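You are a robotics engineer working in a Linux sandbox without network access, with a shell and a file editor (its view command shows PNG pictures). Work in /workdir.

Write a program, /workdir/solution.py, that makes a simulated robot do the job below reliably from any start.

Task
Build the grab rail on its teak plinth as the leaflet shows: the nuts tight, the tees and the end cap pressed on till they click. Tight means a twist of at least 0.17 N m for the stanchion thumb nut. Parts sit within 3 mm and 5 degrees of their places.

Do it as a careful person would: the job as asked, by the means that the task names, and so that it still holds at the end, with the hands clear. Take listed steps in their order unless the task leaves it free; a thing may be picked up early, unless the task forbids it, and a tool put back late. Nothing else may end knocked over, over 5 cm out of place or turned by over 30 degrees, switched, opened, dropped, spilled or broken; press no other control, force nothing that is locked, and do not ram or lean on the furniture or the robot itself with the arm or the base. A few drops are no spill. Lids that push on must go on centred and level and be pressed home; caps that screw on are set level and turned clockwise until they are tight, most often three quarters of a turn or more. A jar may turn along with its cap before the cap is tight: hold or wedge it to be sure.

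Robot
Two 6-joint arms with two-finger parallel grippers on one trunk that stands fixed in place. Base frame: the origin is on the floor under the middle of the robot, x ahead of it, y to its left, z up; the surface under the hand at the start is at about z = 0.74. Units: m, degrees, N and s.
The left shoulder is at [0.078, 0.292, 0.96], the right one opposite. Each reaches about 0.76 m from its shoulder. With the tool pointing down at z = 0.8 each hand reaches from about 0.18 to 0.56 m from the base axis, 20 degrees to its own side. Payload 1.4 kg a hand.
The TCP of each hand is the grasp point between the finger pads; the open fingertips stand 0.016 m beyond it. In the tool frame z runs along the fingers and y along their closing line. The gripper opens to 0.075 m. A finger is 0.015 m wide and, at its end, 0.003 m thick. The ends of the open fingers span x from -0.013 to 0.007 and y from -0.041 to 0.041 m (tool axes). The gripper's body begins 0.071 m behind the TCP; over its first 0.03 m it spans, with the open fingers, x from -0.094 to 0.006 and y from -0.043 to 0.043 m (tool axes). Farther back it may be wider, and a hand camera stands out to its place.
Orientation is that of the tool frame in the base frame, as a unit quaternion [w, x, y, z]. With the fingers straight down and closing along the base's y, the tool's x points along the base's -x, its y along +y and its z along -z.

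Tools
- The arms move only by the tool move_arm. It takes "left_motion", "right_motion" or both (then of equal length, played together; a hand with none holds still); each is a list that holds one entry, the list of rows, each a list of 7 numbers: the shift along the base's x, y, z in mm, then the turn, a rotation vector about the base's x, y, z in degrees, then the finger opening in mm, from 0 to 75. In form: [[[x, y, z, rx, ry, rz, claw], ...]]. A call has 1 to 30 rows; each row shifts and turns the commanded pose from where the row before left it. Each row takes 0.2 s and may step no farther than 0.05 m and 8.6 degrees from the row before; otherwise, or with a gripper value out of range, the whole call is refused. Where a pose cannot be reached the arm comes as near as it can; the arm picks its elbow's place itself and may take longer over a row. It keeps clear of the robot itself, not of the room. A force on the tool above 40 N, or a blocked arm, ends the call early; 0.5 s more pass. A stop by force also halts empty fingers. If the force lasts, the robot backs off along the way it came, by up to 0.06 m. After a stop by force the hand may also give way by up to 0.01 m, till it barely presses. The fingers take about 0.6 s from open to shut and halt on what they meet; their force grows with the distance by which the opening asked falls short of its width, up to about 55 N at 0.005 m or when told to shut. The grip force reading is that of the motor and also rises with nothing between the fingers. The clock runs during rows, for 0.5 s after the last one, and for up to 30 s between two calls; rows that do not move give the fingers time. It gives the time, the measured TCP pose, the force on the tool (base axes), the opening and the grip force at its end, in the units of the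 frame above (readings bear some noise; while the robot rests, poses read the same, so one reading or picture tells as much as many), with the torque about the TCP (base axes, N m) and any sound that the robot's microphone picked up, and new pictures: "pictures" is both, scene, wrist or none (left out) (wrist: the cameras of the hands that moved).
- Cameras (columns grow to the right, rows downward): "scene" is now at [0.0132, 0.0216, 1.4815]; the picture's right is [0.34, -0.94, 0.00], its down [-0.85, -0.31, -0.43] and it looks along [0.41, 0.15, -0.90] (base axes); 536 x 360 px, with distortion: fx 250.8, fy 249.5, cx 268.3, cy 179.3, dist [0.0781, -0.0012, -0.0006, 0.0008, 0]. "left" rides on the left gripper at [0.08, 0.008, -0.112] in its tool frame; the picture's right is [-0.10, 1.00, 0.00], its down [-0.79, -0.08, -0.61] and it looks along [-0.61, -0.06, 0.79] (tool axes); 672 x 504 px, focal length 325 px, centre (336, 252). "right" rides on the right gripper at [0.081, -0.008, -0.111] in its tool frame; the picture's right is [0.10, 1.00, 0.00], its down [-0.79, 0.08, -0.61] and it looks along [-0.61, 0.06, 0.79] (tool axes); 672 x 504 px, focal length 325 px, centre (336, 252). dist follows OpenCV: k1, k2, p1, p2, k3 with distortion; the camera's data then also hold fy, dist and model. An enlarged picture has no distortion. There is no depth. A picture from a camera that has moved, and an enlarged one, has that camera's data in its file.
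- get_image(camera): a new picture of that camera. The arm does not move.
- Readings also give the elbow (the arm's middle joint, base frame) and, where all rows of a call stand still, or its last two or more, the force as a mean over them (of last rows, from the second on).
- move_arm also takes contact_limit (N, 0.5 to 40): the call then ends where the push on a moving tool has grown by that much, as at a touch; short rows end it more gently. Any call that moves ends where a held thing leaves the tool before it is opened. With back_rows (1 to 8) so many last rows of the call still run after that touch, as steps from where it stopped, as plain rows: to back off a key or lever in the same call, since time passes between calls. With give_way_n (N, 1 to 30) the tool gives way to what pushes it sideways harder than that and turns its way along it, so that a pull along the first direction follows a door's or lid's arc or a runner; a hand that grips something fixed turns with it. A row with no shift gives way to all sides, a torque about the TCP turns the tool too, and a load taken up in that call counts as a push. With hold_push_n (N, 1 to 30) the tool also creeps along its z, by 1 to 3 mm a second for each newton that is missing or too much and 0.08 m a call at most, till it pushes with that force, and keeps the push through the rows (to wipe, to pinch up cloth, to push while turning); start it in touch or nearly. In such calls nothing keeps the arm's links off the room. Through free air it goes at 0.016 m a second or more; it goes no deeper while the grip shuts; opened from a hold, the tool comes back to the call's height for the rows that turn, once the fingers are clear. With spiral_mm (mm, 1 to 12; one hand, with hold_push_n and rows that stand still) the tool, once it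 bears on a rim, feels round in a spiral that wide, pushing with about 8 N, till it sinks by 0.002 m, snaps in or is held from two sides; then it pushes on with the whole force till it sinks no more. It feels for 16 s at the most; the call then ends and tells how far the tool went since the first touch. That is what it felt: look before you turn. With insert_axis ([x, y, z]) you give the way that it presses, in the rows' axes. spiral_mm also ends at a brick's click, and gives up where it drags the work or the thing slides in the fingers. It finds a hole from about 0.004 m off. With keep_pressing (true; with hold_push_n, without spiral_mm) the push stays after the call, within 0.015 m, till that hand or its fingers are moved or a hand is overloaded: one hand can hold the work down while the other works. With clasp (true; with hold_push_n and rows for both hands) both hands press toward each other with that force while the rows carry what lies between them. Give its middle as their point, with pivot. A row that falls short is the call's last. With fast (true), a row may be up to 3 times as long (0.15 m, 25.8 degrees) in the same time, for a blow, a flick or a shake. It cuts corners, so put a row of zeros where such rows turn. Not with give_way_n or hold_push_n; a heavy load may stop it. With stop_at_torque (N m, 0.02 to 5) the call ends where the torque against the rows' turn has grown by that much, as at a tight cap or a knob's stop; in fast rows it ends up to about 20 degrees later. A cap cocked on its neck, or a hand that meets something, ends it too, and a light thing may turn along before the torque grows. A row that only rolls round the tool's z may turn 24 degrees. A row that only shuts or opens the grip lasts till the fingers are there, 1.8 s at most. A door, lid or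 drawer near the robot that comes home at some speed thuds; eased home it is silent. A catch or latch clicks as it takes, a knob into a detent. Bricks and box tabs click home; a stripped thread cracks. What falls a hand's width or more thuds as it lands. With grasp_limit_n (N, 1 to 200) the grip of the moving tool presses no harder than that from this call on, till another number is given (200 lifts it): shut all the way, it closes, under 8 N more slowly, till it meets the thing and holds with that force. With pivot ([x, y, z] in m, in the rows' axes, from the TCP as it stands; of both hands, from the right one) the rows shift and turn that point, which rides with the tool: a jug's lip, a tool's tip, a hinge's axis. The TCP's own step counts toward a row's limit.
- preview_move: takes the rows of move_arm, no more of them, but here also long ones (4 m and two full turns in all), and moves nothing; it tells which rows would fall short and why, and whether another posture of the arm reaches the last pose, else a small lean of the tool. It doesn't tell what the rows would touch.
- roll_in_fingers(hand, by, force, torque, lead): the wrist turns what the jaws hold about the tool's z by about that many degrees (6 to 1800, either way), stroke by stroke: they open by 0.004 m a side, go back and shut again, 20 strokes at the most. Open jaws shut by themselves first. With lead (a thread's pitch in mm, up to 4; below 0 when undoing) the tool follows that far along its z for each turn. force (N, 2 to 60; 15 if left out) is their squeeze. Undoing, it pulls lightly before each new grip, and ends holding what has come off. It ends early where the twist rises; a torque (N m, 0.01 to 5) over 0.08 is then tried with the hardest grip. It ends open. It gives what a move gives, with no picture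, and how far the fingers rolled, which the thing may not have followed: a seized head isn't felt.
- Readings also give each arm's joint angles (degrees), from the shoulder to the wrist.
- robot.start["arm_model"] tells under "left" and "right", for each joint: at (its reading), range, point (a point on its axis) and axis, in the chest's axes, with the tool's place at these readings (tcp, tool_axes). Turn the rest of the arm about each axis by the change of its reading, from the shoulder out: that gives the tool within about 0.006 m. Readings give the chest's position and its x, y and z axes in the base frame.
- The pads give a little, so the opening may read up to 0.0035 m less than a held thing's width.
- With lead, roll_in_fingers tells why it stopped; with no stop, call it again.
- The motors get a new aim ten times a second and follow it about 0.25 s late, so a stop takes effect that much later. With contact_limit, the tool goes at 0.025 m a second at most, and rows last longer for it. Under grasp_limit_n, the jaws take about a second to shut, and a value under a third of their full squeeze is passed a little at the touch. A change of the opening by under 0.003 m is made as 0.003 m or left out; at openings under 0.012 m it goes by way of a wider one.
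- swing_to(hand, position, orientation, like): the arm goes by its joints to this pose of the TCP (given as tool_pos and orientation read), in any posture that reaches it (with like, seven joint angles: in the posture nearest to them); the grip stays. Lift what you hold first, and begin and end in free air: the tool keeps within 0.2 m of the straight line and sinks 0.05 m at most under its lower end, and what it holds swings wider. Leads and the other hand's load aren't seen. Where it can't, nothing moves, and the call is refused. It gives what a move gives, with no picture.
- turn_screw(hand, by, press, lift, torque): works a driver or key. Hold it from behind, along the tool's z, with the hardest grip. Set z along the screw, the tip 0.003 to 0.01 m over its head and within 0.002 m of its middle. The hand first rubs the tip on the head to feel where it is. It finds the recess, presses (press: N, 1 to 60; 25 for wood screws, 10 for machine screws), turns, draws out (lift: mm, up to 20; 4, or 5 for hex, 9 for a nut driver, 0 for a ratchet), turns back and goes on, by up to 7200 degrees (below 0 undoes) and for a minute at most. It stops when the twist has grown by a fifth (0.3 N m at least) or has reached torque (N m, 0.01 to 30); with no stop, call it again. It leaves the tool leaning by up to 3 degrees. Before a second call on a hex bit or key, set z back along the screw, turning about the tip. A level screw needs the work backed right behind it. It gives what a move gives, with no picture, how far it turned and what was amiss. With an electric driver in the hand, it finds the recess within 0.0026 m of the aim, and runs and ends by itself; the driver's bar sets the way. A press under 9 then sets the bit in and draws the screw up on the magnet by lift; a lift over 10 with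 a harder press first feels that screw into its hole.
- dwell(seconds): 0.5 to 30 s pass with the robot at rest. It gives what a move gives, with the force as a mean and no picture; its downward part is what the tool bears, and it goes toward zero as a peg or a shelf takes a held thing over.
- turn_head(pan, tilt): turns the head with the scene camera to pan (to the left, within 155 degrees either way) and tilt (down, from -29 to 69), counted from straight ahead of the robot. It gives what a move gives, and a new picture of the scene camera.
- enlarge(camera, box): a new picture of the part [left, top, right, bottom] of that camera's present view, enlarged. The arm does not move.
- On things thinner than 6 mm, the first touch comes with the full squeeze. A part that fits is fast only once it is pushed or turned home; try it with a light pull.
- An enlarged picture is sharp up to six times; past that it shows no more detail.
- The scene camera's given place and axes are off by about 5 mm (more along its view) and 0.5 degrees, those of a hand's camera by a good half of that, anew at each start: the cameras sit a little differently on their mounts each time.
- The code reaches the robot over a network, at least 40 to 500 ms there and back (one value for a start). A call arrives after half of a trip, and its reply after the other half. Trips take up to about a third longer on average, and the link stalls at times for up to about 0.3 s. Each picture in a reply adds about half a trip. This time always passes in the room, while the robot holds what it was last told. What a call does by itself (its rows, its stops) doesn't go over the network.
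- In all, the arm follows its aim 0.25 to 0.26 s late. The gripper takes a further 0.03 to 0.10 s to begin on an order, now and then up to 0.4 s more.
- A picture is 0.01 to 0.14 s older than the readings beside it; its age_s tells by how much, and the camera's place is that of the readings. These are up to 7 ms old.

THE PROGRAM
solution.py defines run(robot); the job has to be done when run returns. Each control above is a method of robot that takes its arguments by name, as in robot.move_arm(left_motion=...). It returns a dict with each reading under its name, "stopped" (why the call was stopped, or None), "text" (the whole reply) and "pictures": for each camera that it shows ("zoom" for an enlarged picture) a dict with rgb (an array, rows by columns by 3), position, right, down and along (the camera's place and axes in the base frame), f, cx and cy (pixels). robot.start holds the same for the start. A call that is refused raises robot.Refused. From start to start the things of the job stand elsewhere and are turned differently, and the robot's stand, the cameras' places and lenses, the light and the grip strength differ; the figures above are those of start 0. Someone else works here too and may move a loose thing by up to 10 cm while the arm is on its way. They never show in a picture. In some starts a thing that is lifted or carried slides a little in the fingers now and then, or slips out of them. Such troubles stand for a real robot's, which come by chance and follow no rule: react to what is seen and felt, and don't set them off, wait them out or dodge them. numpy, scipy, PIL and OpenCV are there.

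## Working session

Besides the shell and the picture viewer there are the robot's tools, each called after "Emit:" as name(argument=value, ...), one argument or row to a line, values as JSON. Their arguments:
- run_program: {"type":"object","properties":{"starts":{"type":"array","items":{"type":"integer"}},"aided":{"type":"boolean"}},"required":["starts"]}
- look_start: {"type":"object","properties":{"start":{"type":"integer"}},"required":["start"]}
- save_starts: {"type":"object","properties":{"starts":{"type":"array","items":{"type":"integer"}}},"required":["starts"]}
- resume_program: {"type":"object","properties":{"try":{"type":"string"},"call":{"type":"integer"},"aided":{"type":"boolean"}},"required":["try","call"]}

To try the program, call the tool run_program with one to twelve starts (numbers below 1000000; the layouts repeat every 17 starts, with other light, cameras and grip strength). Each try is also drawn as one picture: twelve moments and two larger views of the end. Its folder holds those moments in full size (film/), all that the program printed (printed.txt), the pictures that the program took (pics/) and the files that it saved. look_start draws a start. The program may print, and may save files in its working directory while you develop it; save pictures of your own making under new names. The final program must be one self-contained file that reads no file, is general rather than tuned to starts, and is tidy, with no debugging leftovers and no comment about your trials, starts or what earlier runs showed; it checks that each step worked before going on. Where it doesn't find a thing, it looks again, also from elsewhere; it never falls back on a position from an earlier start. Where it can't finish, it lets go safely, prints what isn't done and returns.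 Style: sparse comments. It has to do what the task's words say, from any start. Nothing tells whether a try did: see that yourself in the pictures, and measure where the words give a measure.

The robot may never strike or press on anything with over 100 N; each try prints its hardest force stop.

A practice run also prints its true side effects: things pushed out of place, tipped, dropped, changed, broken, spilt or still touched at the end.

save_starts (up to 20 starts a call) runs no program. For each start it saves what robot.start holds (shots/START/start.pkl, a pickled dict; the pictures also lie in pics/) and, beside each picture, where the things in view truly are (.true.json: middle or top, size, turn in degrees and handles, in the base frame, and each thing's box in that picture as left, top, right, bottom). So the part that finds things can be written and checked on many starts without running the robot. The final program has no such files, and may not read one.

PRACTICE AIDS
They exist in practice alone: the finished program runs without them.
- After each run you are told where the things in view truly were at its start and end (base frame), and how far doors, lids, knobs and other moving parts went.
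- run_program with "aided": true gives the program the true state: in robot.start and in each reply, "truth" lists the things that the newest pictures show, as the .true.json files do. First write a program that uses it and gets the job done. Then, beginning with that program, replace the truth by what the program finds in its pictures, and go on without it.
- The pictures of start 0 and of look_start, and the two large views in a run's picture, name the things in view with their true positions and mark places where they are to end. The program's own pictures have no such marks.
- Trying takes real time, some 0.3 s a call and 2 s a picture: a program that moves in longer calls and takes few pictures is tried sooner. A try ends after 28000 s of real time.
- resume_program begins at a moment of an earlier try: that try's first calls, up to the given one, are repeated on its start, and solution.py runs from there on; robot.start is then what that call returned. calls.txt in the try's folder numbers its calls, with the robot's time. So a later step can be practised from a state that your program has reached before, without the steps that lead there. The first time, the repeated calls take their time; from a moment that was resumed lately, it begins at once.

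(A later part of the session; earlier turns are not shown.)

```bash
cd /workdir && cat src/f_survey.py
```

```text
# ---------------------------------------------------------------- seeing with the head

AREA = np.array([[0.14, -0.53], [0.92, 0.55]])
TILES = [box(x, y, (TABLE / MM,)) for x in ((130, 450), (440, 930)) for y in ((-540, -170), (-190, 200), (180, 560))]
# For each sort: how many there are, its colour, the width of its stoutest part (mm) and the least area that shows (mm2).
LOOKS = {'pad': (2, 'dark', 33, 1500), 'stanchion': (2, 'grey', 23, 1800), 'tube': (1, 'grey', 13, 2600), 'grip': (1, 'warm', 23, 2000),
         'nut': (4, 'gold', 11, 150), 'tee': (2, 'grey', 13, 600), 'cap': (1, 'dark', 17, 400)}


def disc(size):
    return cv2.getStructuringElement(cv2.MORPH_ELLIPSE, (size, size))


def blobs(mask, close, open_, least):
    """The patches of a mask as lists of pixels, largest first."""
    mask = cv2.morphologyEx(mask.astype(np.uint8), cv2.MORPH_CLOSE, disc(close))
    _, labels, stats, _ = cv2.connectedComponentsWithStats(cv2.morphologyEx(mask, cv2.MORPH_OPEN, disc(open_)))
    return [np.nonzero(labels == k) for k in 1 + np.argsort(-stats[1:, 4]) if stats[k, 4] >= least]


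def scene_views(robot, pan, regions):
    """The scene camera's whole picture, and enlarged ones that show these sets of points."""
    whole, views = View(robot.turn_head(pan=pan, tilt=58)['pictures']['scene']), []
    for points in regions:
        uv = np.clip(whole.project(apply(inv(whole.pose), points)), 0, whole.size)
        views.append(View(robot.enlarge(camera='scene', box=[*map(int, uv.min(0)), *map(math.ceil, uv.max(0))])['pictures']['zoom']))
    return whole, views


class Survey:
    """Finds the table, the things on it and what else is in the way, in pictures of the scene camera."""

    def __init__(self, whole, views, world):
        for view in views:
            uv = np.stack(np.meshgrid(np.arange(0, view.size[0], 8), np.arange(0, view.size[1], 8)), -1)
            view.rgb *= np.median((whole.sample((uv - view.centre) / view.f * whole.f + whole.centre) + 3) / (view.sample(uv) + 3), (0, 1))
        self.true_up(views)
        self.top = top = overhead(views, *AREA, TABLE + 10 * MM)
        self.eye, self.things = top.pose[:3, 3], []
        self.hidden = [(ROBOT_PLATE, FLAT, 3 * MM)] + [(shape, T, 5 * MM) for arm in world.arms for shape, T, _ in world.arm_shapes(arm, arm.q, arm.claw)]
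        self.hidden += [(arm.load.shape, arm.load.pose, 5 * MM) for arm in world.arms if arm.load]
        self.open = top.valid.copy()
        for shape, T, _ in self.hidden:
            self.open &= ~self.cover(shape, T, 4 if shape is ROBOT_PLATE else 8)
        self.sort_colours()
        self.corner = self.find_corner()
        x, y = np.moveaxis(top.places[..., :2] - self.corner, -1, 0)
        self.open &= (x > -12 * MM) & (y < 12 * MM) & (x < 0.69)
        self.find_plinth(world.mounted())
        self.find_leaflet()
        self.find_parts('tube')
        self.find_parts('grip')
        self.find_rest()
        for name in ('pad', 'stanchion', 'nut', 'tee', 'cap'):
            self.find_parts(name)
        self.open &= (x > 12 * MM) & (y < -12 * MM)
        self.clutter = [self.prism(patch) for patch in blobs(self.open & ~self.colour['table'], 9, 13, 500) if self.has_edges(patch)]

    @staticmethod
    def true_up(views):
        """Turns the camera so that the dark plate of the robot itself shows where it is."""
        front, half, height = ROBOT_PLATE.high
        top = overhead(views, (front - 0.025, -half - 0.025), (front + 0.02, half + 0.025), height)
        grey = np.log(cv2.GaussianBlur(top.rgb, (0, 0), 1).mean(-1) + 20)
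        ahead = np.median([np.diff(np.median(band, 0))[5:].argmax() + 5.5 - 25 for band in np.array_split(grey[130:-130], 9)])
        sides = [np.diff(np.median(strip[:45, 3:12], 1)).argmin() + 0.5 - 25 for strip in (grey, grey[::-1])]
        eye, edge = top.pose[:3, 3], np.array([front, 0, height])
        seen = edge + np.array([ahead, (sides[1] - sides[0]) / 2 if abs(sum(sides)) < 12 else 0, 0]) * MM - eye
        for view in views:
            view.pose[:3, :3] = rot(np.cross(seen, edge - eye) / norm(seen) ** 2) @ view.pose[:3, :3]

    def cover(self, shape, T, grow=3):
        """The pixels that a shape covers, grown by so many."""
        mask = np.zeros(self.top.valid.shape, np.uint8)
        for solid in shape.solids:
            uv = self.top.project(apply(inv(self.top.pose) @ T, solid.points))
            hull = cv2.convexHull(np.clip(uv, -5000, 5000).round().astype(np.int32))
            cv2.fillConvexPoly(mask, hull, 1)
            cv2.polylines(mask, [hull], True, 1, 2 * grow + 1)
        return mask > 0

    def sort_colours(self):
        """Colours are judged against that of the green table top."""
        red, green, blue = np.moveaxis(np.log(cv2.GaussianBlur(self.top.rgb, (0, 0), 1.2) + 8), -1, 0)
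        tint = np.stack([red - green, blue - green, green])
        pallor = (tint[0] + np.maximum(tint[1], np.median(tint[1]) - 0.15))
        low, high = np.percentile(pallor[self.open], (6, 22))
        u, v, w = tint - np.median(tint[:, self.open & (pallor > low) & (pallor < high)], 1)[:, None, None]
        grey = (u + v > 0.11) & (u > 0.03) & (u < 0.27) & (v > -0.02) & (v < 0.24)
        gold = (v < -0.2 - 0.6 * u) & (u > 0.05)
        gold |= (cv2.dilate(cv2.erode(np.uint8(gold), disc(3)), disc(41)) > 0) & (u > 0.05) & (u < 0.25) & (v < 0.12) & (w > 0.1)
        self.colour = dict(table=np.hypot(u, v) < 0.075, grey=grey, dark=grey & (w < -0.5), white=grey & (w > -0.1), gold=gold,
                           warm=(u > 0.35) & ~gold, wood=(u > 0.23) & ~gold)

    def find_corner(self):
        """The table's near left corner; where the robot hides the near edge, the far one tells."""
        table = cv2.erode(np.uint8(self.colour['table'] & self.open), disc(5))
        if table.sum() < 50000:
            raise Missing('the table is not to be seen')
        near, far = self.on_level((0, np.flatnonzero(table.sum(0) > 120)[[0, -1]]), TABLE)[:, 0] + (3 * MM, 2 * MM)
        left = self.on_level((np.flatnonzero(table.sum(1) > 120)[:1], 0), TABLE)[0, 1] + 2 * MM
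        return np.array([near if near > 0.205 or far > 0.9 else far - 0.715, left])

    def on_level(self, pixels, height):
        rays = self.top.places[pixels] - self.eye
        return self.eye + rays * (height - self.eye[2]) / rays[:, 2:]

    def match(self, name, poses, reach, parts=()):
        """The best of these poses of a thing, slid and fitted to the picture, with the share of its outline that shows."""
        shape = NUT.plain if name == 'nut' else KINDS[name].shape
        blockers = self.hidden + [(thing.shape, thing.pose, -0.5 * MM) for thing in self.things]
        fits = []
        for _, T in slide(self.top, shape, poses, reach, blockers)[:3]:
            frame = level_frame(T, shape)
            fit = Fit(self.top, frame, [(other, inv(frame) @ T @ seat) for other, seat in [(shape, FLAT), *parts]],
                      spread(4, 0.01, 0.01, 6), (5, 3, 2, 1.5), blockers)
            fits.append((fit.share, fit.pose @ inv(frame) @ T))
        return max(fits, key=lambda item: item[0])

    def shoulder(self, T):
        """How much the tube's look changes along it where the shoulder of its head would be."""
        uv = self.top.project(apply(inv(self.top.pose) @ T, box(np.arange(-14, 15), (-5, -3.5, 3.5, 5), (0,))))
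        return np.abs(np.einsum('ijk,j', np.log(self.top.sample(uv.reshape(-1, 4, 2)) + 8), (-1, -1, 1, 1))).mean()

    def keep(self, name, T):
        if name == 'tube' and T[2, 3] < TABLE + 0.06:
            note('   part', 'head', [self.shoulder(X) for X in (T, turned(T, TUBE, 180))])
            T = max(T, turned(T, TUBE, 180), key=lambda T: self.shoulder(T) * (1 + 0.15 * T[1, 1]))
        self.things.append(Thing(name, T))
        self.open &= ~self.cover(KINDS[name].shape, T, 7 if name == 'leaflet' else 3)

    def find_plinth(self, mounted):
        patches = blobs(self.colour['warm'] & self.open, 7, 45, 4000)
        for patch in sorted(patches, key=lambda patch: patch[1].mean())[:2]:
            middle = self.on_level(patch, TABLE + PLINTH_TOP * MM).mean(0)
            share, T = self.match('plinth', [pose((*middle[:2], TABLE)) @ turn(EZ, a) for a in range(-40, 41, 2)], 55 * MM,
                                  [(thing.shape, thing.seat) for thing in mounted])
            if share > 0.5:
                self.keep('plinth', T)
                for thing in mounted:
                    self.keep(thing.name, T @ thing.seat)
                    self.things[-1].seat = thing.seat
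                # Things may also lie on the plinth.
                free = self.cover(Shape([Solid(box((-68, 68), (-136, 136), (22, 23)))]), T, 0) & (~self.colour['wood'] | self.colour['gold'])
                for shape, seat in [(Shape(PLINTH.solids[1:]), FLAT), (ROBOT_PLATE, inv(T))] + [(thing.shape, thing.seat) for thing in mounted]:
                    free &= ~self.cover(shape, T @ seat, 4)
                self.open |= free
                return
        raise Missing('the plinth is not to be seen')

    def find_leaflet(self):
        for patch in blobs(self.colour['white'] & self.open, 25, 31, 20000)[:1]:
            P = self.on_level(patch, TABLE)
            corner = P[np.argmin(P[:, 0] - 0.6 * P[:, 1])]
            share, T = self.match('leaflet', [pose(corner) @ turn(EZ, a) @ shift(0.096, -0.21) for a in np.arange(-21, 22, 1.5)], 30 * MM)
            if share > 0.4:
                self.keep('leaflet', T)

    def find_rest(self):
        wood = self.colour['wood'] & self.open
        for thing in self.things:
            if thing.name in ('tube', 'grip') and thing.pose[2, 3] > TABLE + 20 * MM and thing.seat is None:
                wood |= self.cover(thing.shape, thing.pose)
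        for patch in blobs(wood, 21, 45, 5000)[:1]:
            share, T = self.match('rest', [pose(self.on_level(patch, TABLE).mean(0)) @ turn(EZ, a) for a in range(-40, 41, 2)], 35 * MM)
            if share > 0.35:
                self.keep('rest', T)

    def support(self, name, patch):
        """The height of what a thing lies on: the plinth, the wooden rest or the table."""
        x, y, _ = np.abs(apply(inv(self.things[0].pose), self.on_level(patch, TABLE + 30 * MM).mean(0)))
        if x < 72 * MM and y < 140 * MM:
            return TABLE + PLINTH_TOP * MM
        beside = np.zeros(self.open.shape, np.uint8)
        beside[patch] = 1
        beside = (cv2.dilate(beside, disc(25)) > beside) & self.open
        if name in ('tube', 'grip') and self.colour['wood'][beside].mean() > 0.2:
            return TABLE + (11.5 if name == 'tube' else 13) * MM
        return TABLE

    def find_parts(self, name):
        kind, (count, colour, width, least) = KINDS[name], LOOKS[name]
        for _ in range(2):
            found = []
            if sum(thing.name == name for thing in self.things) < count:
                for patch in blobs(self.colour[colour] & self.open, 9 if colour == 'grey' else 5, width, least)[:10]:
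                    found += self.try_patch(kind, patch)
            if found: note('   part', name, sorted(round(f[0], 2) for f in found)[::-1])
            found = [T for score, T in sorted(found, key=lambda item: -item[0]) if score > 0.25]
            for T in found:
                same = [thing for thing in self.things if thing.name == name]
                if len(same) < count and all(norm(thing.middle - apply(T, kind.shape.middle)) > 22 * MM for thing in same):
                    self.keep(name, T)
            if not found:
                break

    def try_patch(self, kind, patch):
        """Scores and poses of a thing that may account for a patch, one for each way it can lie."""
        shape, P = kind.shape, self.on_level(patch, TABLE + 15 * MM)
        extent = np.linalg.norm(P - P.mean(0), axis=1).max()
        if not 0.4 * shape.radius < extent < 2.5 * shape.radius + 40 * MM or P[:, 1].mean() < self.corner[1] - 0.9:
            return []
        floor, step, found = self.support(kind.name, patch), min(12, 4 * MM / shape.radius / DEG), []
        mask, lengthwise = self.colour[LOOKS[kind.name][1]] & self.open, np.linalg.svd(P - P.mean(0), full_matrices=False)[2][0]
        for rest, period in kind.rests:
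            middle = apply(rest, shape.middle)
            place = self.on_level(patch, floor + middle[2]).mean(0) - middle[2] * EZ
            poses = [pose(place) @ turn(EZ, a) @ shift(*-middle[:2]) @ rest for a in np.arange(0, period + 1e-6, step)]
            poses = [T for T in poses if kind.name != 'tube' or abs(T[:3, 1] @ lengthwise) > 0.98]
            share, T = self.match(kind.name, poses, min(60 * MM, 8 * MM + max(0.35 * shape.radius, extent - 0.6 * shape.radius)))
            inside = self.cover(shape, T, 0) & ~self.cover(ROBOT_PLATE, FLAT)
            filled = (mask[inside].sum() + (~self.colour['table'] & self.open)[inside].sum()) / (2 * inside.sum() + 1)
            found.append((share * filled * (1 - mask[self.cover(shape, T, 7) & ~self.cover(shape, T, 2)].mean()) ** 2, T))
        return found

    def has_edges(self, patch):
        """Glare on the table has none."""
        mask = np.zeros(self.open.shape, np.uint8)
        mask[patch] = 1
        border = (mask > cv2.erode(mask, disc(3))) & (cv2.erode(np.uint8(self.open), disc(13)) > 0)
        slope = np.hypot(*np.gradient(np.log(cv2.GaussianBlur(self.top.rgb, (0, 0), 1.2) + 8), axis=(0, 1))).max(-1)
        return not border.any() or np.median(cv2.dilate(np.float32(slope * self.open), disc(11))[border]) > 0.035

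    def prism(self, patch):
        """An unknown thing as an obstacle; one that is large and white is taken for a tall card."""
        P = self.on_level(patch, TABLE + 15 * MM)[:, :2]
        hull = cv2.convexHull(P.astype(np.float32))[:, 0]
        tall = self.colour['white'][patch].sum() > 5000 and P[:, 0].max() > self.corner[0] + 0.45
        return Shape([Solid([(*point, TABLE + z) for point in cv2.approxPolyDP(hull, 2 * MM, True)[:, 0] for z in (0, 0.27 if tall else 0.04)])])
```

```bash
cd /workdir && cat src/g_hands.py
```

```text
# ---------------------------------------------------------------- moving things

PARK = np.array([0, -55, 138, 8, 90, 0]) * DEG


class Move:
    """An arm and a grasp that take a thing to a place."""

    def __init__(self, arm, grasp, place):
        self.arm, self.grasp, self.place = arm, grasp, place


def drawn_back(T, distance):
    return T @ shift(z=-distance)


class Hands(Body):
    def __init__(self, robot):
        super().__init__(robot)
        self.world = World(self.arms)
        self.sight = Sight(self, self.world)

    def other(self, arm):
        return self.right if arm is self.left else self.left

    def wake(self):
        """Folds both arms out of the scene camera's view; a hand that stands out to the side is lifted in over the stair rail."""
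        for arm in self.arms:
            high = np.array([0, -35, 80, 0, 90, 0]) * DEG
            over = [arm.q + np.array([0, -18, 0, -25, 0, 0]) * DEG, np.r_[arm.q[0], high[1:]], high] if arm.q[0] < -10 * DEG else []
            self.follow(arm, over + [PARK])
            self.regain_step(arm)

    def travel(self, arm, q):
        if not arm.in_step:
            self.regain_step(arm)
        self.follow(arm, self.world.route(arm, q), rest=1)

    def park(self, arm, fold=0):
        q = PARK + np.array([0, 0, 0, fold, 0, 0]) * DEG
        if np.abs(arm.q - q).max() > 3 * DEG and not arm.busy:
            self.travel(arm, q)

    def lines(self, goals, length):
        """Joint paths on which the tools go straight, by at most that many mm a row."""
        moves = {arm: gap(arm.tool(), T) for arm, T in goals.items()}
        count = max(math.ceil(max(norm(d[:3]) / (length * MM), norm(d[3:]) / (5 * DEG), 1)) for d in moves.values())
        paths = {arm: arm.solve(np.array([moved(arm.tool(), d * k / count) for k in range(1, count + 1)])) for arm, d in moves.items()}
        for arm, path in paths.items():
            if arm.room(path).min() < 0.5:
                raise Failed(f'the {arm.name} arm cannot reach')
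        return paths

    def glide(self, arm, T, length=15):
        self.play({arm: arm.lead(self.lines({arm: T}, length)[arm])})

    def run_up(self, arm, T, way, again=False):
        """Comes to a pose along a way, with each joint on the side of its play on which going on will keep it.

        Done again, it makes up for the lag that the joints have shown so far."""
        q, behind = arm.solve(np.array([T, shift(*(-8 * MM * way)) @ T]))
        if arm.room(np.array([q, behind])).min() < 0.5:
            raise Failed(f'the {arm.name} arm cannot reach')
        if not again:
            arm.sides, arm.lag, arm.run_ups = np.where(np.abs(q - behind) > 0.02 * DEG, np.sign(q - behind), 1), np.zeros(6), 0
        run = arm.sides * np.maximum(np.abs(q - behind), 0.6 * DEG)
        aim, back = arm.aims(q, arm.sides) + arm.lag, arm.aims(q - run, -arm.sides) + arm.lag
        first = np.linspace(arm.aim, back, 2 + int(norm(gap(arm.tool(), T)[:3]) / (12 * MM)))[1:]
        self.play({arm: np.vstack([first, back, aim - np.outer([0.9, 0.65, 0.4, 0.2, 0.07, 0], run)])})
        arm.motion, arm.run_ups = arm.sides.copy(), arm.run_ups + 1
        arm.lag = arm.lag + (q - arm.middle()) / (arm.run_ups + 0.4)
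        lag_log(arm, 0)
        note('   run', arm.run_ups, gap(T, arm.tool())[:3] / MM, np.round((q - arm.middle()) * arm.sides / DEG * 100))

    def advance(self, arm, T, length=4):
        """Goes on after a run-up."""
        path, start = self.lines({arm: T}, length)[arm], arm.middle()
        path = np.vstack([path[:-1], (np.vstack([start, path])[-2] + 2 * path[-1]) / 3, path[-1]])
        aims = arm.aims(path, np.sign(path[-1] - start)) + arm.lag
        self.play({arm: np.where(np.abs(path[-1] - start) > 0.3 * DEG, aims, arm.aim + path - start)})

    def strain(self, arm, T, force):
        """The aims at which the arm's soft joints press with a force, and without a twist, where the tool stands at T."""
        q = arm.solve(T)
        give = arm.jacobian(q, T[:3, 3])[:3].T @ force / STIFFNESS
        return arm.aims(q, np.clip(give / DEAD_BAND, -1, 1)) + give

    def set_claw(self, arm, opening, squeeze=200):
        arm.claw = opening
        self.play({arm: arm.aim[None]}, grasp_limit_n=squeeze)

    def rise(self, arm, height, along=EZ):
        """Lifts the hand, tipping it where the wrist has no more room."""
        q = arm.solve(shift(*(height * along)) @ arm.tool())
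        if arm.room(q) > 1:
            self.glide(arm, shift(*(height * along)) @ arm.tool(), 12)
        elif not np.isnan(q).any():
            self.follow(arm, [np.clip(q, arm.limits[0] + 2 * DEG, arm.limits[1] - 2 * DEG)], length=12)
        else:
            self.follow(arm, [arm.middle() - np.array([0, height / 0.6, 0, 0, 0, 0])], length=12)

    def take_view(self, arm, views, obstacles):
        """Goes to the cheapest of the views (cost, target, tool orientation, height in the picture, distance) that it can."""
        for _, target, R, height, distance in sorted(views, key=lambda view: view[0]):
            sight = arm.mount[:3, :3] @ np.array([0, -height, 1]) / math.hypot(height, 1)
            T = shift(*(target - R[:3, :3] @ (arm.mount[:3, 3] + distance * sight))) @ R
            q = arm.solve(T)
            if T[2, 3] > TABLE + 0.11 and arm.room(q) > 7 and self.world.clearance(arm, q, arm.claw, obstacles)[0] > 22 * MM:
                self.travel(arm, q)
                return True
        return False

    def calibrate(self, arm):
        """Looks at the plinth from several sides to learn where the arm truly is."""
        world, side = self.world, 1 if arm is self.left else -1
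        self.park(self.other(arm))
        for swing, pitch, lean in ((0, 5, 0), (60, 5, 0), (25, 30, -20), (-60, 5, 0), (-10, 15, 25)):
            target = apply(world.plinth.pose, (0, side * 30 * MM, PLINTH_TOP * MM))
            bearing = heading(target - arm.points[0])
            views = [(2 * (1 - ease) + abs(tip) / 20 + abs(distance - 0.25) * 10, target,
                      turn(EZ, bearing + side * swing * ease) @ turn(EX, side * lean * ease) @ pointing(EY, pitch + tip), 0.38, distance)
                     for ease, tip, distance in itertools.product((1, 0.7, 0.4, 0), (0, -12, 12, -24, 24), (0.25, 0.22, 0.28))]
            if self.take_view(arm, views, world.obstacles(arm)):
                self.sight.plinth(arm, self.look(arm), 35 * MM)
        if self.sight.calibrator.views[arm] < 3:
            raise Failed(f'the {arm.name} hand does not find the plinth')

    def moves(self, thing, start, places, arms, lift=30 * MM * EZ, lean=70, margins=(5.5, 3.5, 2), accept=None):
        """The best move of a thing from a pose to one of the places (pose, cost), where the tool may lean so far; or None."""
        found = grasps(thing.kind, start)
        if not found or not places:
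            return None
        tools, costs = np.array([grasp.tool for grasp in found]), np.array([grasp.cost for grasp in found])
        above = np.array([drawn_back(grasp.tool, grasp.over + 14 * MM) for grasp in found])
        ends = np.array([T for T, _ in places])[:, None] @ tools
        upright = ends[..., 2, 2] < -math.cos(lean * DEG)
        up, options, poses = shift(z=4 * MM), [], {}
        for arm in (arm for arm in arms if not arm.busy):
            taking = arm.solve(np.stack([up @ start @ tools, start @ above, shift(z=22 * MM) @ start @ tools], -3))
            usable = np.flatnonzero((arm.room(taking).min(-1) > 2) & upright.any(0))
            if len(usable):
                T = ends[:, usable]
                giving = arm.solve(np.stack([up @ T, drawn_back(T, 30 * MM), shift(*lift) @ T], -3))
                room = arm.room(giving).min(-1) * upright[:, usable]
                cost = (costs[usable] + np.array([c for _, c in places])[:, None] + (10 / np.maximum(room, 1)) ** 1.5
                        + (8 / arm.room(taking[usable]).min(-1)) ** 1.5 + (giving[..., 0, 5] / 3) ** 2 + (taking[usable, 0, 5] / 3) ** 2)
                options += [(cost[p, g], arm, usable[g], p, taking[usable[g]], giving[p, g]) for p, g in zip(*np.nonzero(room > 4))]
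                poses[arm] = self.world.obstacles(arm, [thing], alone=not self.other(arm).busy)
        options.sort(key=lambda option: option[0])
        known, accepted = {}, {}

        def clearance(arm, q, opening):
            key = arm, np.round(q[0] / (0.7 * DEG)).tobytes()
            if key not in known:
                known[key] = self.world.clearance(arm, q, opening, poses[arm], most=8 * MM).min()
            return known[key]

        for margin in margins:
            for _, arm, g, p, taking, giving in options:
                grasp = found[g]
                if clearance(arm, taking, grasp.opening) < margin * MM:
                    continue
                if clearance(arm, giving, grasp.width + 8) < min(margin, 4) * MM:
                    continue
                if accept and p not in accepted:
                    accepted[p] = accept(places[p][0])
                if accepted.get(p, True):
                    return Move(arm, grasp, places[p][0])
        return None

    def approach(self, arm, thing, grasp):
        """Brings the open hand over a thing and measures it; False if it is not where it was thought to be."""
        self.park(self.other(arm))
        obstacles = self.world.obstacles(arm)
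        T = thing.pose @ grasp.tool
        arm.claw = max(grasp.opening, 50)
        views = [arm.solve(drawn_back(T, grasp.over + distance * MM)) for distance in (58, 43, 28, 14)]
        views = [q for q in views if arm.room(q) > 2]
        if not views:
            raise Failed(f'no place from which to look at the {thing.name}')
        self.travel(arm, views[int(np.argmax(self.world.clearance(arm, views, arm.claw, obstacles, most=20 * MM)))])
        before = thing.pose
        if not self.sight.loose(self.look(arm), thing, 22 * MM, 180 if thing.name == 'tee' else 20):
            raise Missing(f'the {thing.name} is not where it was')
        change = gap(before @ grasp.tool, thing.pose @ grasp.tool)
        return norm(change[:3]) < 6 * MM and norm(change[3:]) < 6 * DEG

    def pick(self, arm, thing, grasp):
        """Pinches a thing that the hand has approached, and lifts it a little."""
        arm.claw = grasp.opening
        T, over = thing.pose @ grasp.tool, grasp.over
        self.run_up(arm, drawn_back(T, over), T[:3, 2])
        for _ in range(3):
            if not self.sight.loose(self.look(arm), thing, 6 * MM, 5):
                raise Missing(f'the {thing.name} is not where it was')
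            T = thing.pose @ grasp.tool
            miss = norm(gap(arm.tool(), drawn_back(T, over))[:3])
            if miss > 2 * MM:
                self.run_up(arm, drawn_back(T, over), T[:3, 2], again=True)
            if miss < 5 * MM:
                break
        self.advance(arm, T, 5)
        note('pick', thing.name, gap(T, arm.tool())[:3] / MM, arm.force, arm.q / DEG)
        if norm(gap(arm.tool(), T)[:3]) > 2.5 * MM:
            self.run_up(arm, T, T[:3, 2], again=True)
            note('pick again', gap(T, arm.tool())[:3] / MM, arm.force)
        if norm(gap(arm.tool(), T)[:3]) > 4 * MM:
            raise Failed(f'the fingers do not get round the {thing.name}')
        self.set_claw(arm, 0, thing.kind.squeeze)
        if abs(arm.width + 1 - grasp.width) > 4:
            raise Missing(f'the fingers did not close on the {thing.name}')
        grip = inv(arm.tool()) @ thing.pose
        pinch = inv(grasp.tool)
        grip[1, 3] = pinch[1, 3]
        arm.load, arm.weight, arm.way_out = thing, thing.kind.weight, EZ
        thing.grip, thing.seat, thing.share = grip, None, 0.8
        self.rise(arm, 22 * MM)
        if not self.holds(arm) or not self.sight.held(arm, self.look(arm)):
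            raise Missing(f'the {thing.name} is not in the fingers as it should be')

    def holds(self, arm):
        return arm.load is not None and arm.width > arm.load.kind.pinches[0][2] - 6

    def release(self, arm, extra=9):
        thing, tool = arm.load, arm.tool()
        thing.pose, arm.load = tool @ thing.grip, None
        self.set_claw(arm, min(75, arm.width + extra + 1))

    def measure(self, arm, load=True, eye=None):
        """Sees the plinth, and the thing in the hand, in one picture of that hand or of the eye."""
        eye = eye or arm
        view = self.look(eye)
        if not self.sight.plinth(eye, view, learn=eye is arm):
            raise Missing('the plinth is not where it was')
        see = self.sight.held if eye is arm else self.sight.watched
        if arm.load and not (self.holds(arm) and (not load or see(arm, view))):
            raise Missing(f'the {arm.load.name} is not in the fingers as it should be')
        return view

    def tool_for(self, arm, seat, offset=(0, 0, 0)):
        """The tool pose that puts its load at a seat on the plinth, shifted by an offset in mm."""
        return self.world.plinth.pose @ shift(*np.multiply(offset, MM)) @ seat @ inv(arm.load.grip)

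    def line_up(self, arm, seat, way, distance, points, eye=None, within=1.0 * MM):
        """Brings the held thing to a distance (mm) from its seat, back along a way, with its points in line with their places."""
        for attempt in range(4):
            self.run_up(arm, self.tool_for(arm, seat, way * distance), -self.world.plinth.pose[:3, :3] @ way, attempt > 0)
            self.measure(arm, eye=eye)
            error = apply(inv(self.world.plinth.pose) @ arm.load.pose, points) - apply(seat, points)
            note('line_up', attempt, error.ravel() / MM, gap(inv(self.world.plinth.pose) @ arm.load.pose, seat)[3:] / DEG)
            if np.linalg.norm(error - np.outer(error @ way, way), axis=1).max() < within * (1 + attempt / 3):
                break

    def height_over(self, arm, seat, way=EZ):
        self.world.settle()
        return ((inv(self.world.plinth.pose) @ arm.load.pose)[:3, 3] - seat[:3, 3]) @ way / MM

    def wiggle(self, arm, T, way, radius):
        """Moves the tool from side to side of a pose, in a spiral."""
        u = np.cross(way, EX if abs(way[0]) < 0.7 else EZ)
        s = np.linspace(0, 1, 26)
        ring = radius * np.sqrt(s) * np.exp(1j * 2 * math.pi * 3.2 * np.sqrt(s))
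        offsets = [z.real * u + z.imag * np.cross(way, u) for z in (*ring, ring[-1] / 2, 0j)]
        aims = arm.lead(arm.solve(np.array([shift(*offset) @ T for offset in offsets])))
        self.play({arm: aims})
```

```bash
cd /workdir && cat src/h_work.py src/j_job.py
```

```text
# ---------------------------------------------------------------- fetching and placing

class Work(Hands):
    def survey(self):
        """Looks over the table with both arms folded away; if things are missing, again with the hands held otherwise."""
        world = self.world
        for fold, pan in ((0, 0), (-45, 8)):
            for arm in self.arms:
                self.park(arm, fold)
            found = Survey(*scene_views(self.robot, pan, TILES), world)
            note('survey', [(thing.name, *(thing.middle / MM).round().astype(int).tolist()) for thing in found.things if thing.seat is None], found.corner / MM)
            plinth, mounted = found.things[0], world.mounted()
            if not world.things or norm((plinth.middle - world.plinth.middle)[:2]) > 14 * MM:
                self.sight.calibrator.forget_place(plinth.pose, 6 if world.things else 3, 1)
            else:
                plinth = world.plinth
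            world.things = ([plinth] + mounted + [arm.load for arm in self.arms if arm.load]
                            + [thing for thing in found.things[1:] if thing.seat is None])
            world.corner, world.clutter = found.corner, found.clutter
            if all(len(world.all(name)) == looks[0] for name, looks in LOOKS.items()):
                break

    def attempt(self, step, *what, tries=6):
        """Does a step; after trouble, frees the hands, looks round and does it anew."""
        for done in range(tries):
            try:
                if done:
                    self.recover()
                return step(*what)
            except Exception as trouble:
                note_trouble(self, step, trouble)
                if done == tries - 1:
                    raise

    def recover(self):
        free = [arm for arm in self.arms if not arm.busy]
        for arm in free:
            if not arm.in_step:
                self.regain_step(arm)
            if not self.holds(arm):
                arm.load = None
                self.set_claw(arm, min(75, max(arm.claw, arm.width + 10)))
            if arm.tool()[2, 3] < TABLE + 0.17:
                self.rise(arm, 42 * MM, arm.way_out if arm.load else -arm.tool()[:3, 2])
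                arm.way_out = EZ
        if not self.right.busy:
            self.survey()
        for arm in free:
            if arm.load:
                self.put_away(arm)

    def spots(self, thing, toward):
        """Free places, on the table or the plinth, at which a thing may be put down: (pose, cost)."""
        world, reach = self.world, thing.shape.radius
        grid = [(x, y, TABLE) for x in np.arange(0.27, 0.6, 0.025) for y in world.corner[1] - np.arange(0.04, 0.8, 0.025)
                if min(x - world.corner[0], world.corner[1] - y) > reach + 15 * MM]
        points = np.vstack([grid, apply(world.plinth.pose, box((-20, 0, 20), (-20, 0, 20), (PLINTH_TOP,)))])
        free = np.full(len(points), np.inf)
        for shape, T, _ in world.obstacles(self.left, [thing], alone=True):
            for height in (4 * MM, 20 * MM):
                distance = np.min([solid.distance(apply(inv(T), points + height * EZ)) for solid in shape.solids[:1 if shape is PLINTH else None]], 0)
                free = np.minimum(free, np.where((points[:, 2] > TABLE) & (shape is PLINTH), np.inf, distance))
        cost = (np.linalg.norm(points - thing.middle, axis=1) + np.linalg.norm(points - toward, axis=1)) / 0.2 + 0.04 / np.maximum(free - reach, MM)
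        chosen = []
        for k in np.argsort(cost):
            if free[k] > reach + 12 * MM and all(norm(points[k] - points[i]) > 45 * MM for i in chosen):
                chosen.append(k)
        return [(points[k], cost[k]) for k in chosen[:16]]

    def put_down_places(self, thing, spots, rests):
        places = []
        for (point, cost), (rest, _) in itertools.product(spots, rests):
            middle = apply(rest, thing.shape.middle) * (1, 1, 0)
            places += [(shift(*point) @ turn(EZ, a) @ shift(*-middle) @ rest, cost) for a in range(0, 360, 60 if thing.kind.round else 20)]
        return places

    def plan(self, thing, final, toward):
        """The next move toward the one that final(pose) gives, and whether it is that one itself."""
        move = final(thing.pose)
        if move:
            return move, True
        spots = self.spots(thing, toward)

        def relay(start, accept, rests):
            for first in range(0, len(spots), 4):
                move = self.moves(thing, start, self.put_down_places(thing, spots[first:first + 4], rests), self.arms, accept=accept)
                if move:
                    return move

        ready = thing.kind.rests[-1:]
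        move = relay(thing.pose, final, ready) or relay(thing.pose, lambda T: relay(T, final, ready), [resting(thing.kind, thing.pose)])
        if not move:
            raise Failed(f'no way to take the {thing.name} to its place')
        return move, False

    def fetch(self, thing, final, toward, take=True):
        """Takes a thing into the hand as final(pose) asks, or only readies it: it is put elsewhere where one grasp will not do."""
        for _ in range(4):
            for _ in range(3):
                move, direct = self.plan(thing, final, toward)
                if direct and not take:
                    return move
                if self.approach(move.arm, thing, move.grasp):
                    break
            self.pick(move.arm, thing, move.grasp)
            if direct:
                return move
            self.put_down(move.arm, move.place)
        raise Failed(f'the {thing.name} could not be taken up as it has to be')

    def put_down(self, arm, place):
        thing = arm.load
        self.travel(arm, arm.solve(shift(z=22 * MM) @ place @ inv(thing.grip)))
        if not (self.holds(arm) and self.sight.held(arm, self.look(arm))):
            raise Missing(f'the {thing.name} is not in the fingers as it should be')
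        T = place @ inv(thing.grip)
        self.run_up(arm, shift(z=6 * MM) @ T, -EZ)
        self.advance(arm, shift(z=-2 * MM) @ T, 2)
        self.release(arm)
        thing.pose = pose((*thing.pose[:2, 3], place[2, 3]), place[:3, :3])
        self.withdraw(arm)

    def put_away(self, arm):
        """Lays down what a hand holds, in whatever way it may sit in the fingers."""
        thing = arm.load
        self.sight.held(arm, self.look(arm))
        obstacles = self.world.obstacles(arm)
        places = self.put_down_places(thing, self.spots(thing, thing.middle), thing.kind.rests)
        tools = np.array([T @ inv(thing.grip) for T, _ in places])
        q = arm.solve(np.stack([shift(z=4 * MM) @ tools, shift(z=25 * MM) @ tools], 1))
        for k in np.argsort([cost for _, cost in places] + 6 * tools[:, 2, 2] + 20 / np.maximum(arm.room(q).min(-1), 1)):
            if arm.room(q[k]).min() > 3 and self.world.clearance(arm, q[k], arm.width + 10, obstacles).min() > 2 * MM:
                self.travel(arm, q[k, 1])
                try:
                    self.play({arm: arm.lead(self.lines({arm: shift(z=-6 * MM) @ tools[k]}, 3)[arm])}, contact_limit=6)
                except Stopped:
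                    pass
                self.release(arm)
                self.regain_step(arm)
                self.withdraw(arm)
                return self.survey()
        raise Failed(f'no place to lay the {thing.name} down')

    def withdraw(self, arm, distance=40 * MM):
        self.rise(arm, distance, -arm.tool()[:3, 2])

    def bring(self, name, seats, way, distance, lean, arms=None, take=True):
        """Fetches the handiest loose thing of a sort and holds it some way (mm) off one of the seats; gives the arm and that seat."""
        world = self.world
        loose = [thing for thing in world.all(name) if thing.seat is None]
        if not loose:
            raise Missing(f'no {name} is to be seen')
        side = np.sign(seats[0][1, 3])
        thing = max(loose, key=lambda thing: side * thing.middle[1])

        def final(start):
            places = [(world.plinth.pose @ seat, 0) for seat in seats]
            return self.moves(thing, start, places, arms or self.arms, world.plinth.pose[:3, :3] @ way * distance * MM, lean)

        move = self.fetch(thing, final, (world.plinth.pose @ seats[0])[:3, 3], take)
        seat = min(seats, key=lambda T: norm(gap(world.plinth.pose @ T, move.place)))
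        if take:
            self.travel(move.arm, move.arm.solve(self.tool_for(move.arm, seat, way * distance)))
            move.arm.way_out = world.plinth.pose[:3, :3] @ way
        return move.arm, seat

    def enter(self, arm, seat, way, drop, depth, points):
        """Brings the held thing onto what it meets that far (mm) from its seat, and makes sure that it has gone on by depth."""
        self.measure(arm)
        for _ in range(5):
            self.line_up(arm, seat, way, drop + 4, points)
            self.advance(arm, self.tool_for(arm, seat, way * (drop - depth - 2)), 2.5)
            self.measure(arm, load=False)
            note('ENTRY', arm.load.name, drop, '%.1f' % self.height_over(arm, seat, way), arm.force)
            if self.height_over(arm, seat, way) < drop - 0.7 * depth:
                return
            self.wiggle(arm, self.tool_for(arm, seat, way * (drop - depth)), way, 4.5 * MM)
            self.sight.calibrator.loosen(2, 1)
            self.measure(arm, load=False)
            note('WIGGLE', '%.1f' % self.height_over(arm, seat, way), arm.force)
            if self.height_over(arm, seat, way) < drop - 0.5 * depth:
                return
            self.rise(arm, 14 * MM, way)
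            self.measure(arm)
        raise Failed(f'the {arm.load.name} does not go on')

    def press(self, poses, forces):
        """Pushes each hand, where it stands at its pose, with a growing share of its force (N) till something clicks."""
        self.heard, last = '', {arm: arm.aim for arm in poses}
        try:
            for share in np.linspace(0.25, 1, 7):
                self.play({arm: np.linspace(arm.aim, self.strain(arm, T, share * forces[arm]), 5)[[1, 2, 3, 4, 4]] for arm, T in poses.items()})
                note('press', '%.2f' % share, [(arm.force, gap(T, arm.tool()) / UNITS) for arm, T in poses.items()], self.heard)
                if 'snap' in self.heard or 'click' in self.heard:
                    return True
            return False
        finally:
            self.play({arm: np.linspace(arm.aim, last[arm], 8)[1:] for arm in poses})

    def let_go(self, arm, seat):
        thing = arm.load
        self.release(arm)
        thing.seat = seat
        self.sight.calibrator.loosen(2, 1)
        self.withdraw(arm)

    def leave(self, arm, seat, heights=(0,)):
        """Lets go of a thing at its seat, draws back and measures how it sits."""
        thing = arm.load
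        self.let_go(arm, seat)
        T = self.sight.seated(self.measure(arm), thing, [(0, 0, z) for z in heights])
        note('LEFT', thing.name, T is not None and gap(seat, T) / UNITS)
        if T is None:
            thing.seat = None
            raise Missing(f'the {thing.name} is not at its place')
        return gap(seat, T) / UNITS


# ---------------------------------------------------------------- the steps of the leaflet

STUDS = box((50, -50), (0,), (0,))
NUT_START = 41.0


def turns(seat, axis, angles):
    return [seat @ turn(axis, angle) for angle in angles]


class Stanchions(Work):
    def at_seat(self, name, seat):
        for thing in self.world.all(name):
            if thing.seat is not None and norm((thing.seat - seat)[:2, 3]) < 10 * MM:
                return thing

    def make_room(self):
        """Slides the plinth away from the robot if the hands could not turn the near nuts."""
        world = self.world
        T = world.plinth.pose
        if apply(T, box((-50,), (-100, 100), (0,)))[:, 0].min() > 0.238:
            return
        rest = world.one('rest')
        farthest = apply(rest.pose, REST.points)[:, 0].min() - PLINTH.high[0] + 40 * MM
        goal = pose((min(0.308, farthest), T[1, 3], TABLE))
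        self.drag([goal, shift(-10 * MM) @ goal])
        self.survey()

    def drag(self, goals):
        """Takes the plinth by its far studs and slides it through these poses."""
        world, grips = self.world, {}
        for arm, side in zip(self.arms, SIDES):
            obstacles = world.obstacles(arm, [world.plinth])
            options = []
            for yaw, pitch in itertools.product(range(-30, 46, 15), (-10, 0, 10)):
                grip = shift(50 * MM, side * 100 * MM, 36 * MM) @ turn(EZ, -side * yaw) @ pointing(EY, pitch) @ shift(0, 0, -8 * MM)
                q = arm.solve(np.array([shift(z=z) @ T @ grip for T in (world.plinth.pose, *goals) for z in (0, 40 * MM)]))
                if arm.room(q).min() > 3:
                    room = world.clearance(arm, q[:2], 30, obstacles, most=15 * MM).min() / MM
                    options.append((room + min(arm.room(q).min(), 12) - abs(pitch) / 4 - abs(yaw) / 10, grip))
            if not options:
                raise Failed('the plinth is out of reach')
            grips[arm] = max(options, key=lambda option: option[0])[1]
            arm.claw = 30
            self.travel(arm, arm.solve(shift(z=40 * MM) @ world.plinth.pose @ grips[arm]))
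            self.measure(arm)
            self.run_up(arm, shift(z=22 * MM) @ world.plinth.pose @ grips[arm], -EZ)
            self.advance(arm, world.plinth.pose @ grips[arm])
        for arm in self.arms:
            self.set_claw(arm, 0)
        note('studs', [arm.width for arm in self.arms])
        if min(arm.width for arm in self.arms) < 2:
            raise Missing('the fingers missed a stud')
        for goal in goals:
            lag = np.zeros((2, 3))
            for _ in range(3):
                paths = self.lines({arm: shift(*more) @ goal @ grips[arm] for arm, more in zip(self.arms, lag)}, 4)
                self.play({arm: arm.lead(path) for arm, path in paths.items()})
                studs = np.array([arm.tool()[:3, 3] - (goal @ grips[arm])[:3, 3] for arm in self.arms]) * (1, 1, 0)
                note('drag', studs.ravel() / MM, [arm.force for arm in self.arms])
                if np.abs(studs[:, 0]).max() < 2.5 * MM:
                    break
                lag = np.clip(lag - studs * (1, 0, 0), -20 * MM, 20 * MM)
        self.play({arm: arm.q[None] for arm in self.arms})
        world.plinth.pose = goals[-1]
        self.sight.calibrator.forget_place(goals[-1], 8, 3)
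        for arm in self.arms:
            self.set_claw(arm, 30)
            self.rise(arm, 45 * MM)
            self.measure(arm)

    def lay(self, name, side):
        """Puts a pad or a stanchion over a pair of studs."""
        height = PLINTH_TOP if name == 'pad' else PAD_TOP
        drop = STUD_TOP - height
        arm, seat = self.bring(name, turns(shift(0, side * 100 * MM, height * MM), EZ, (0, 180)), EZ, drop + 20, 21)
        self.enter(arm, seat, EZ, drop, 6, STUDS)
        self.advance(arm, self.tool_for(arm, seat, (0, 0, -2)), 3)
        self.leave(arm, seat)

    def set_nut(self, stud):
        drop = STUD_TOP - NUT_START
        arm, seat = self.bring('nut', turns(shift(*stud[:2], NUT_START * MM), EZ, range(0, 360, 20)), EZ, drop + 20, 26)
        self.enter(arm, seat, EZ, drop, 5, np.zeros((1, 3)))
        self.leave(arm, seat, (0, 3))

    def fasten(self, stud):
        if not self.at_seat('nut', shift(*stud)):
            self.set_nut(stud)
        self.screw(stud)

    def set_tee(self, side):
        drop = POST_TOP + 35 - RAIL_HEIGHT
        arm, seat = self.bring('tee', turns(shift(0, side * 100 * MM, RAIL_HEIGHT * MM), EZ, (0, 180)), EZ, drop + 20, 12)
        self.enter(arm, seat, EZ, drop, 6, box((0,), (-20, 20), (-35,)))
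        self.advance(arm, self.tool_for(arm, seat, (0, 0, 4)), 2.5)
        if not self.press({arm: self.tool_for(arm, seat, (0, 0, 2))}, {arm: -38 * EZ}):
            raise Failed('a tee does not click')
        self.leave(arm, seat, (0, 6))

    def nut_tool(self, nut, yaw, pitch):
        """The tool pose that pinches a nut on its stud, with the fingertips clear of the plate."""
        T = shift(*nut.seat[:3, 3]) @ shift(z=9 * MM) @ turn(EZ, yaw) @ pointing(EY, pitch) @ shift(MM, 0, -10 * MM)
        T[2, 3] += nut.seat[2, 3] + (6 - pitch / 10) * MM - apply(T, FINGERTIPS)[:, 2].min()
        return self.world.plinth.pose @ T

    def stroke_window(self, nut):
        """The arm, its pitch and the first and last heading of the longest handy stroke."""
        yaws, options = np.arange(-180, 181, 3), []
        seat, nut.seat = nut.seat, shift(*nut.seat[:2, 3], PLATE_TOP * MM)
        for arm, pitch in itertools.product(self.arms, (-10, 0, 10, 20, 30)):
            tools = np.array([self.nut_tool(nut, yaw, pitch) for yaw in yaws])
            q = arm.solve(tools)
            good = (arm.room(q) > 3.5) & (arm.room(arm.solve(shift(z=32 * MM) @ tools)) > 1)
            if good.any():
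                obstacles = self.world.obstacles(arm, [nut], alone=True)
                good[good] = self.world.clearance(arm, q[good], 31, obstacles, most=8 * MM) > 2 * MM
            for first, last in np.flatnonzero(np.diff(np.r_[0, good, 0])).reshape(-1, 2) - (0, 1):
                while last - first > 46:
                    first, last = (first + 1, last) if abs(q[first, 5]) > abs(q[last, 5]) else (first, last - 1)
                span = yaws[last] - yaws[first]
                stretch = max(0, 30 - arm.room(q[first:last + 1] * (1, 1, 1, 1, 1, 0)).min()) / 100
                options.append((span * (1 - abs(pitch) / 80 - stretch), span, arm, pitch, yaws[last], yaws[first]))
        nut.seat = seat
        options = [option for option in options if option[1] > 24]
        if not options:
            raise Failed('no room to turn a nut')
        return max(options, key=lambda option: option[0])[2:]

    def screw(self, stud):
        """Runs a nut down its stud, stroke by stroke, till its twist rises."""
        nut = self.at_seat('nut', shift(*stud))
        arm, pitch, first, last = self.stroke_window(nut)
        note('window', arm.name, pitch, first, last)
        self.park(self.other(arm))
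        arm.claw = 36
        self.travel(arm, arm.solve(shift(z=25 * MM) @ self.nut_tool(nut, first, pitch)))
        self.measure(arm)
        self.run_up(arm, shift(z=14 * MM) @ self.nut_tool(nut, first, pitch), -EZ)
        self.advance(arm, self.nut_tool(nut, first, pitch))
        trim, stops, turned_by = np.zeros(3), 0, (NUT_START - nut.seat[2, 3] / MM) * 360
        for stroke in itertools.count():
            yaws = np.linspace(first, last, math.ceil((first - last) / (13 if turned_by < 1900 else 7)) + 1)
            path = arm.solve(np.array([shift(*trim) @ self.nut_tool(nut, yaw, pitch) for yaw in yaws]))
            try:
                self.play({arm: np.c_[np.vstack([arm.aim, arm.lead(path[1:])]), [0] * len(yaws)]}, fast=True,
                          grasp_limit_n=40 if turned_by < 2700 else 200, stop_at_torque=0.3)
                stops = 0
            except Stopped as stop:
                if 'torque' not in str(stop):
                    raise
                stops += 1
            if abs(arm.width - 24) > 4:
                raise Missing('the fingers did not close on the nut')
            yaw = heading((inv(self.world.plinth.pose) @ arm.tool())[:3, 1]) - 90
            turned_by += wrap(first - yaw - 90) + 90
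            nut.seat = shift(*stud[:2], max(PLATE_TOP, NUT_START - turned_by / 360) * MM)
            note('stroke', stroke, '%.0f' % turned_by, 'tq %.2f' % arm.torque[2], 'w %.1f' % arm.width, stops, nut_truth(nut))
            if stops:
                self.set_claw(arm, 32)
                self.regain_step(arm)
                path = np.vstack([path[yaws > first - wrap(first - yaw - 90) - 91], arm.middle()])
            if stops >= (1 if turned_by > 1700 else 3) or turned_by > 3600:
                break
            self.play({arm: np.c_[np.vstack([arm.aim, arm.lead(path[-2::-1])]), [32] * len(path)]}, fast=True)
            trim += 0.4 * gap(arm.tool(), self.nut_tool(nut, first, pitch))[:3]
            if stroke % 6 == 5:
                self.sight.plinth(arm, self.look(arm))
        self.set_claw(arm, 36)
        self.withdraw(arm)
        T = self.sight.seated(self.measure(arm), nut, [(0, 0, z) for z in (0, 3, 6)])
        note('nut seat', T is not None and T[:3, 3] / MM)
        if not stops or T is None or T[2, 3] > (PLATE_TOP + 3.5) * MM:
            nut.seat = shift(*stud[:2], NUT_START * MM)
            raise Failed('a nut is not tight')
```

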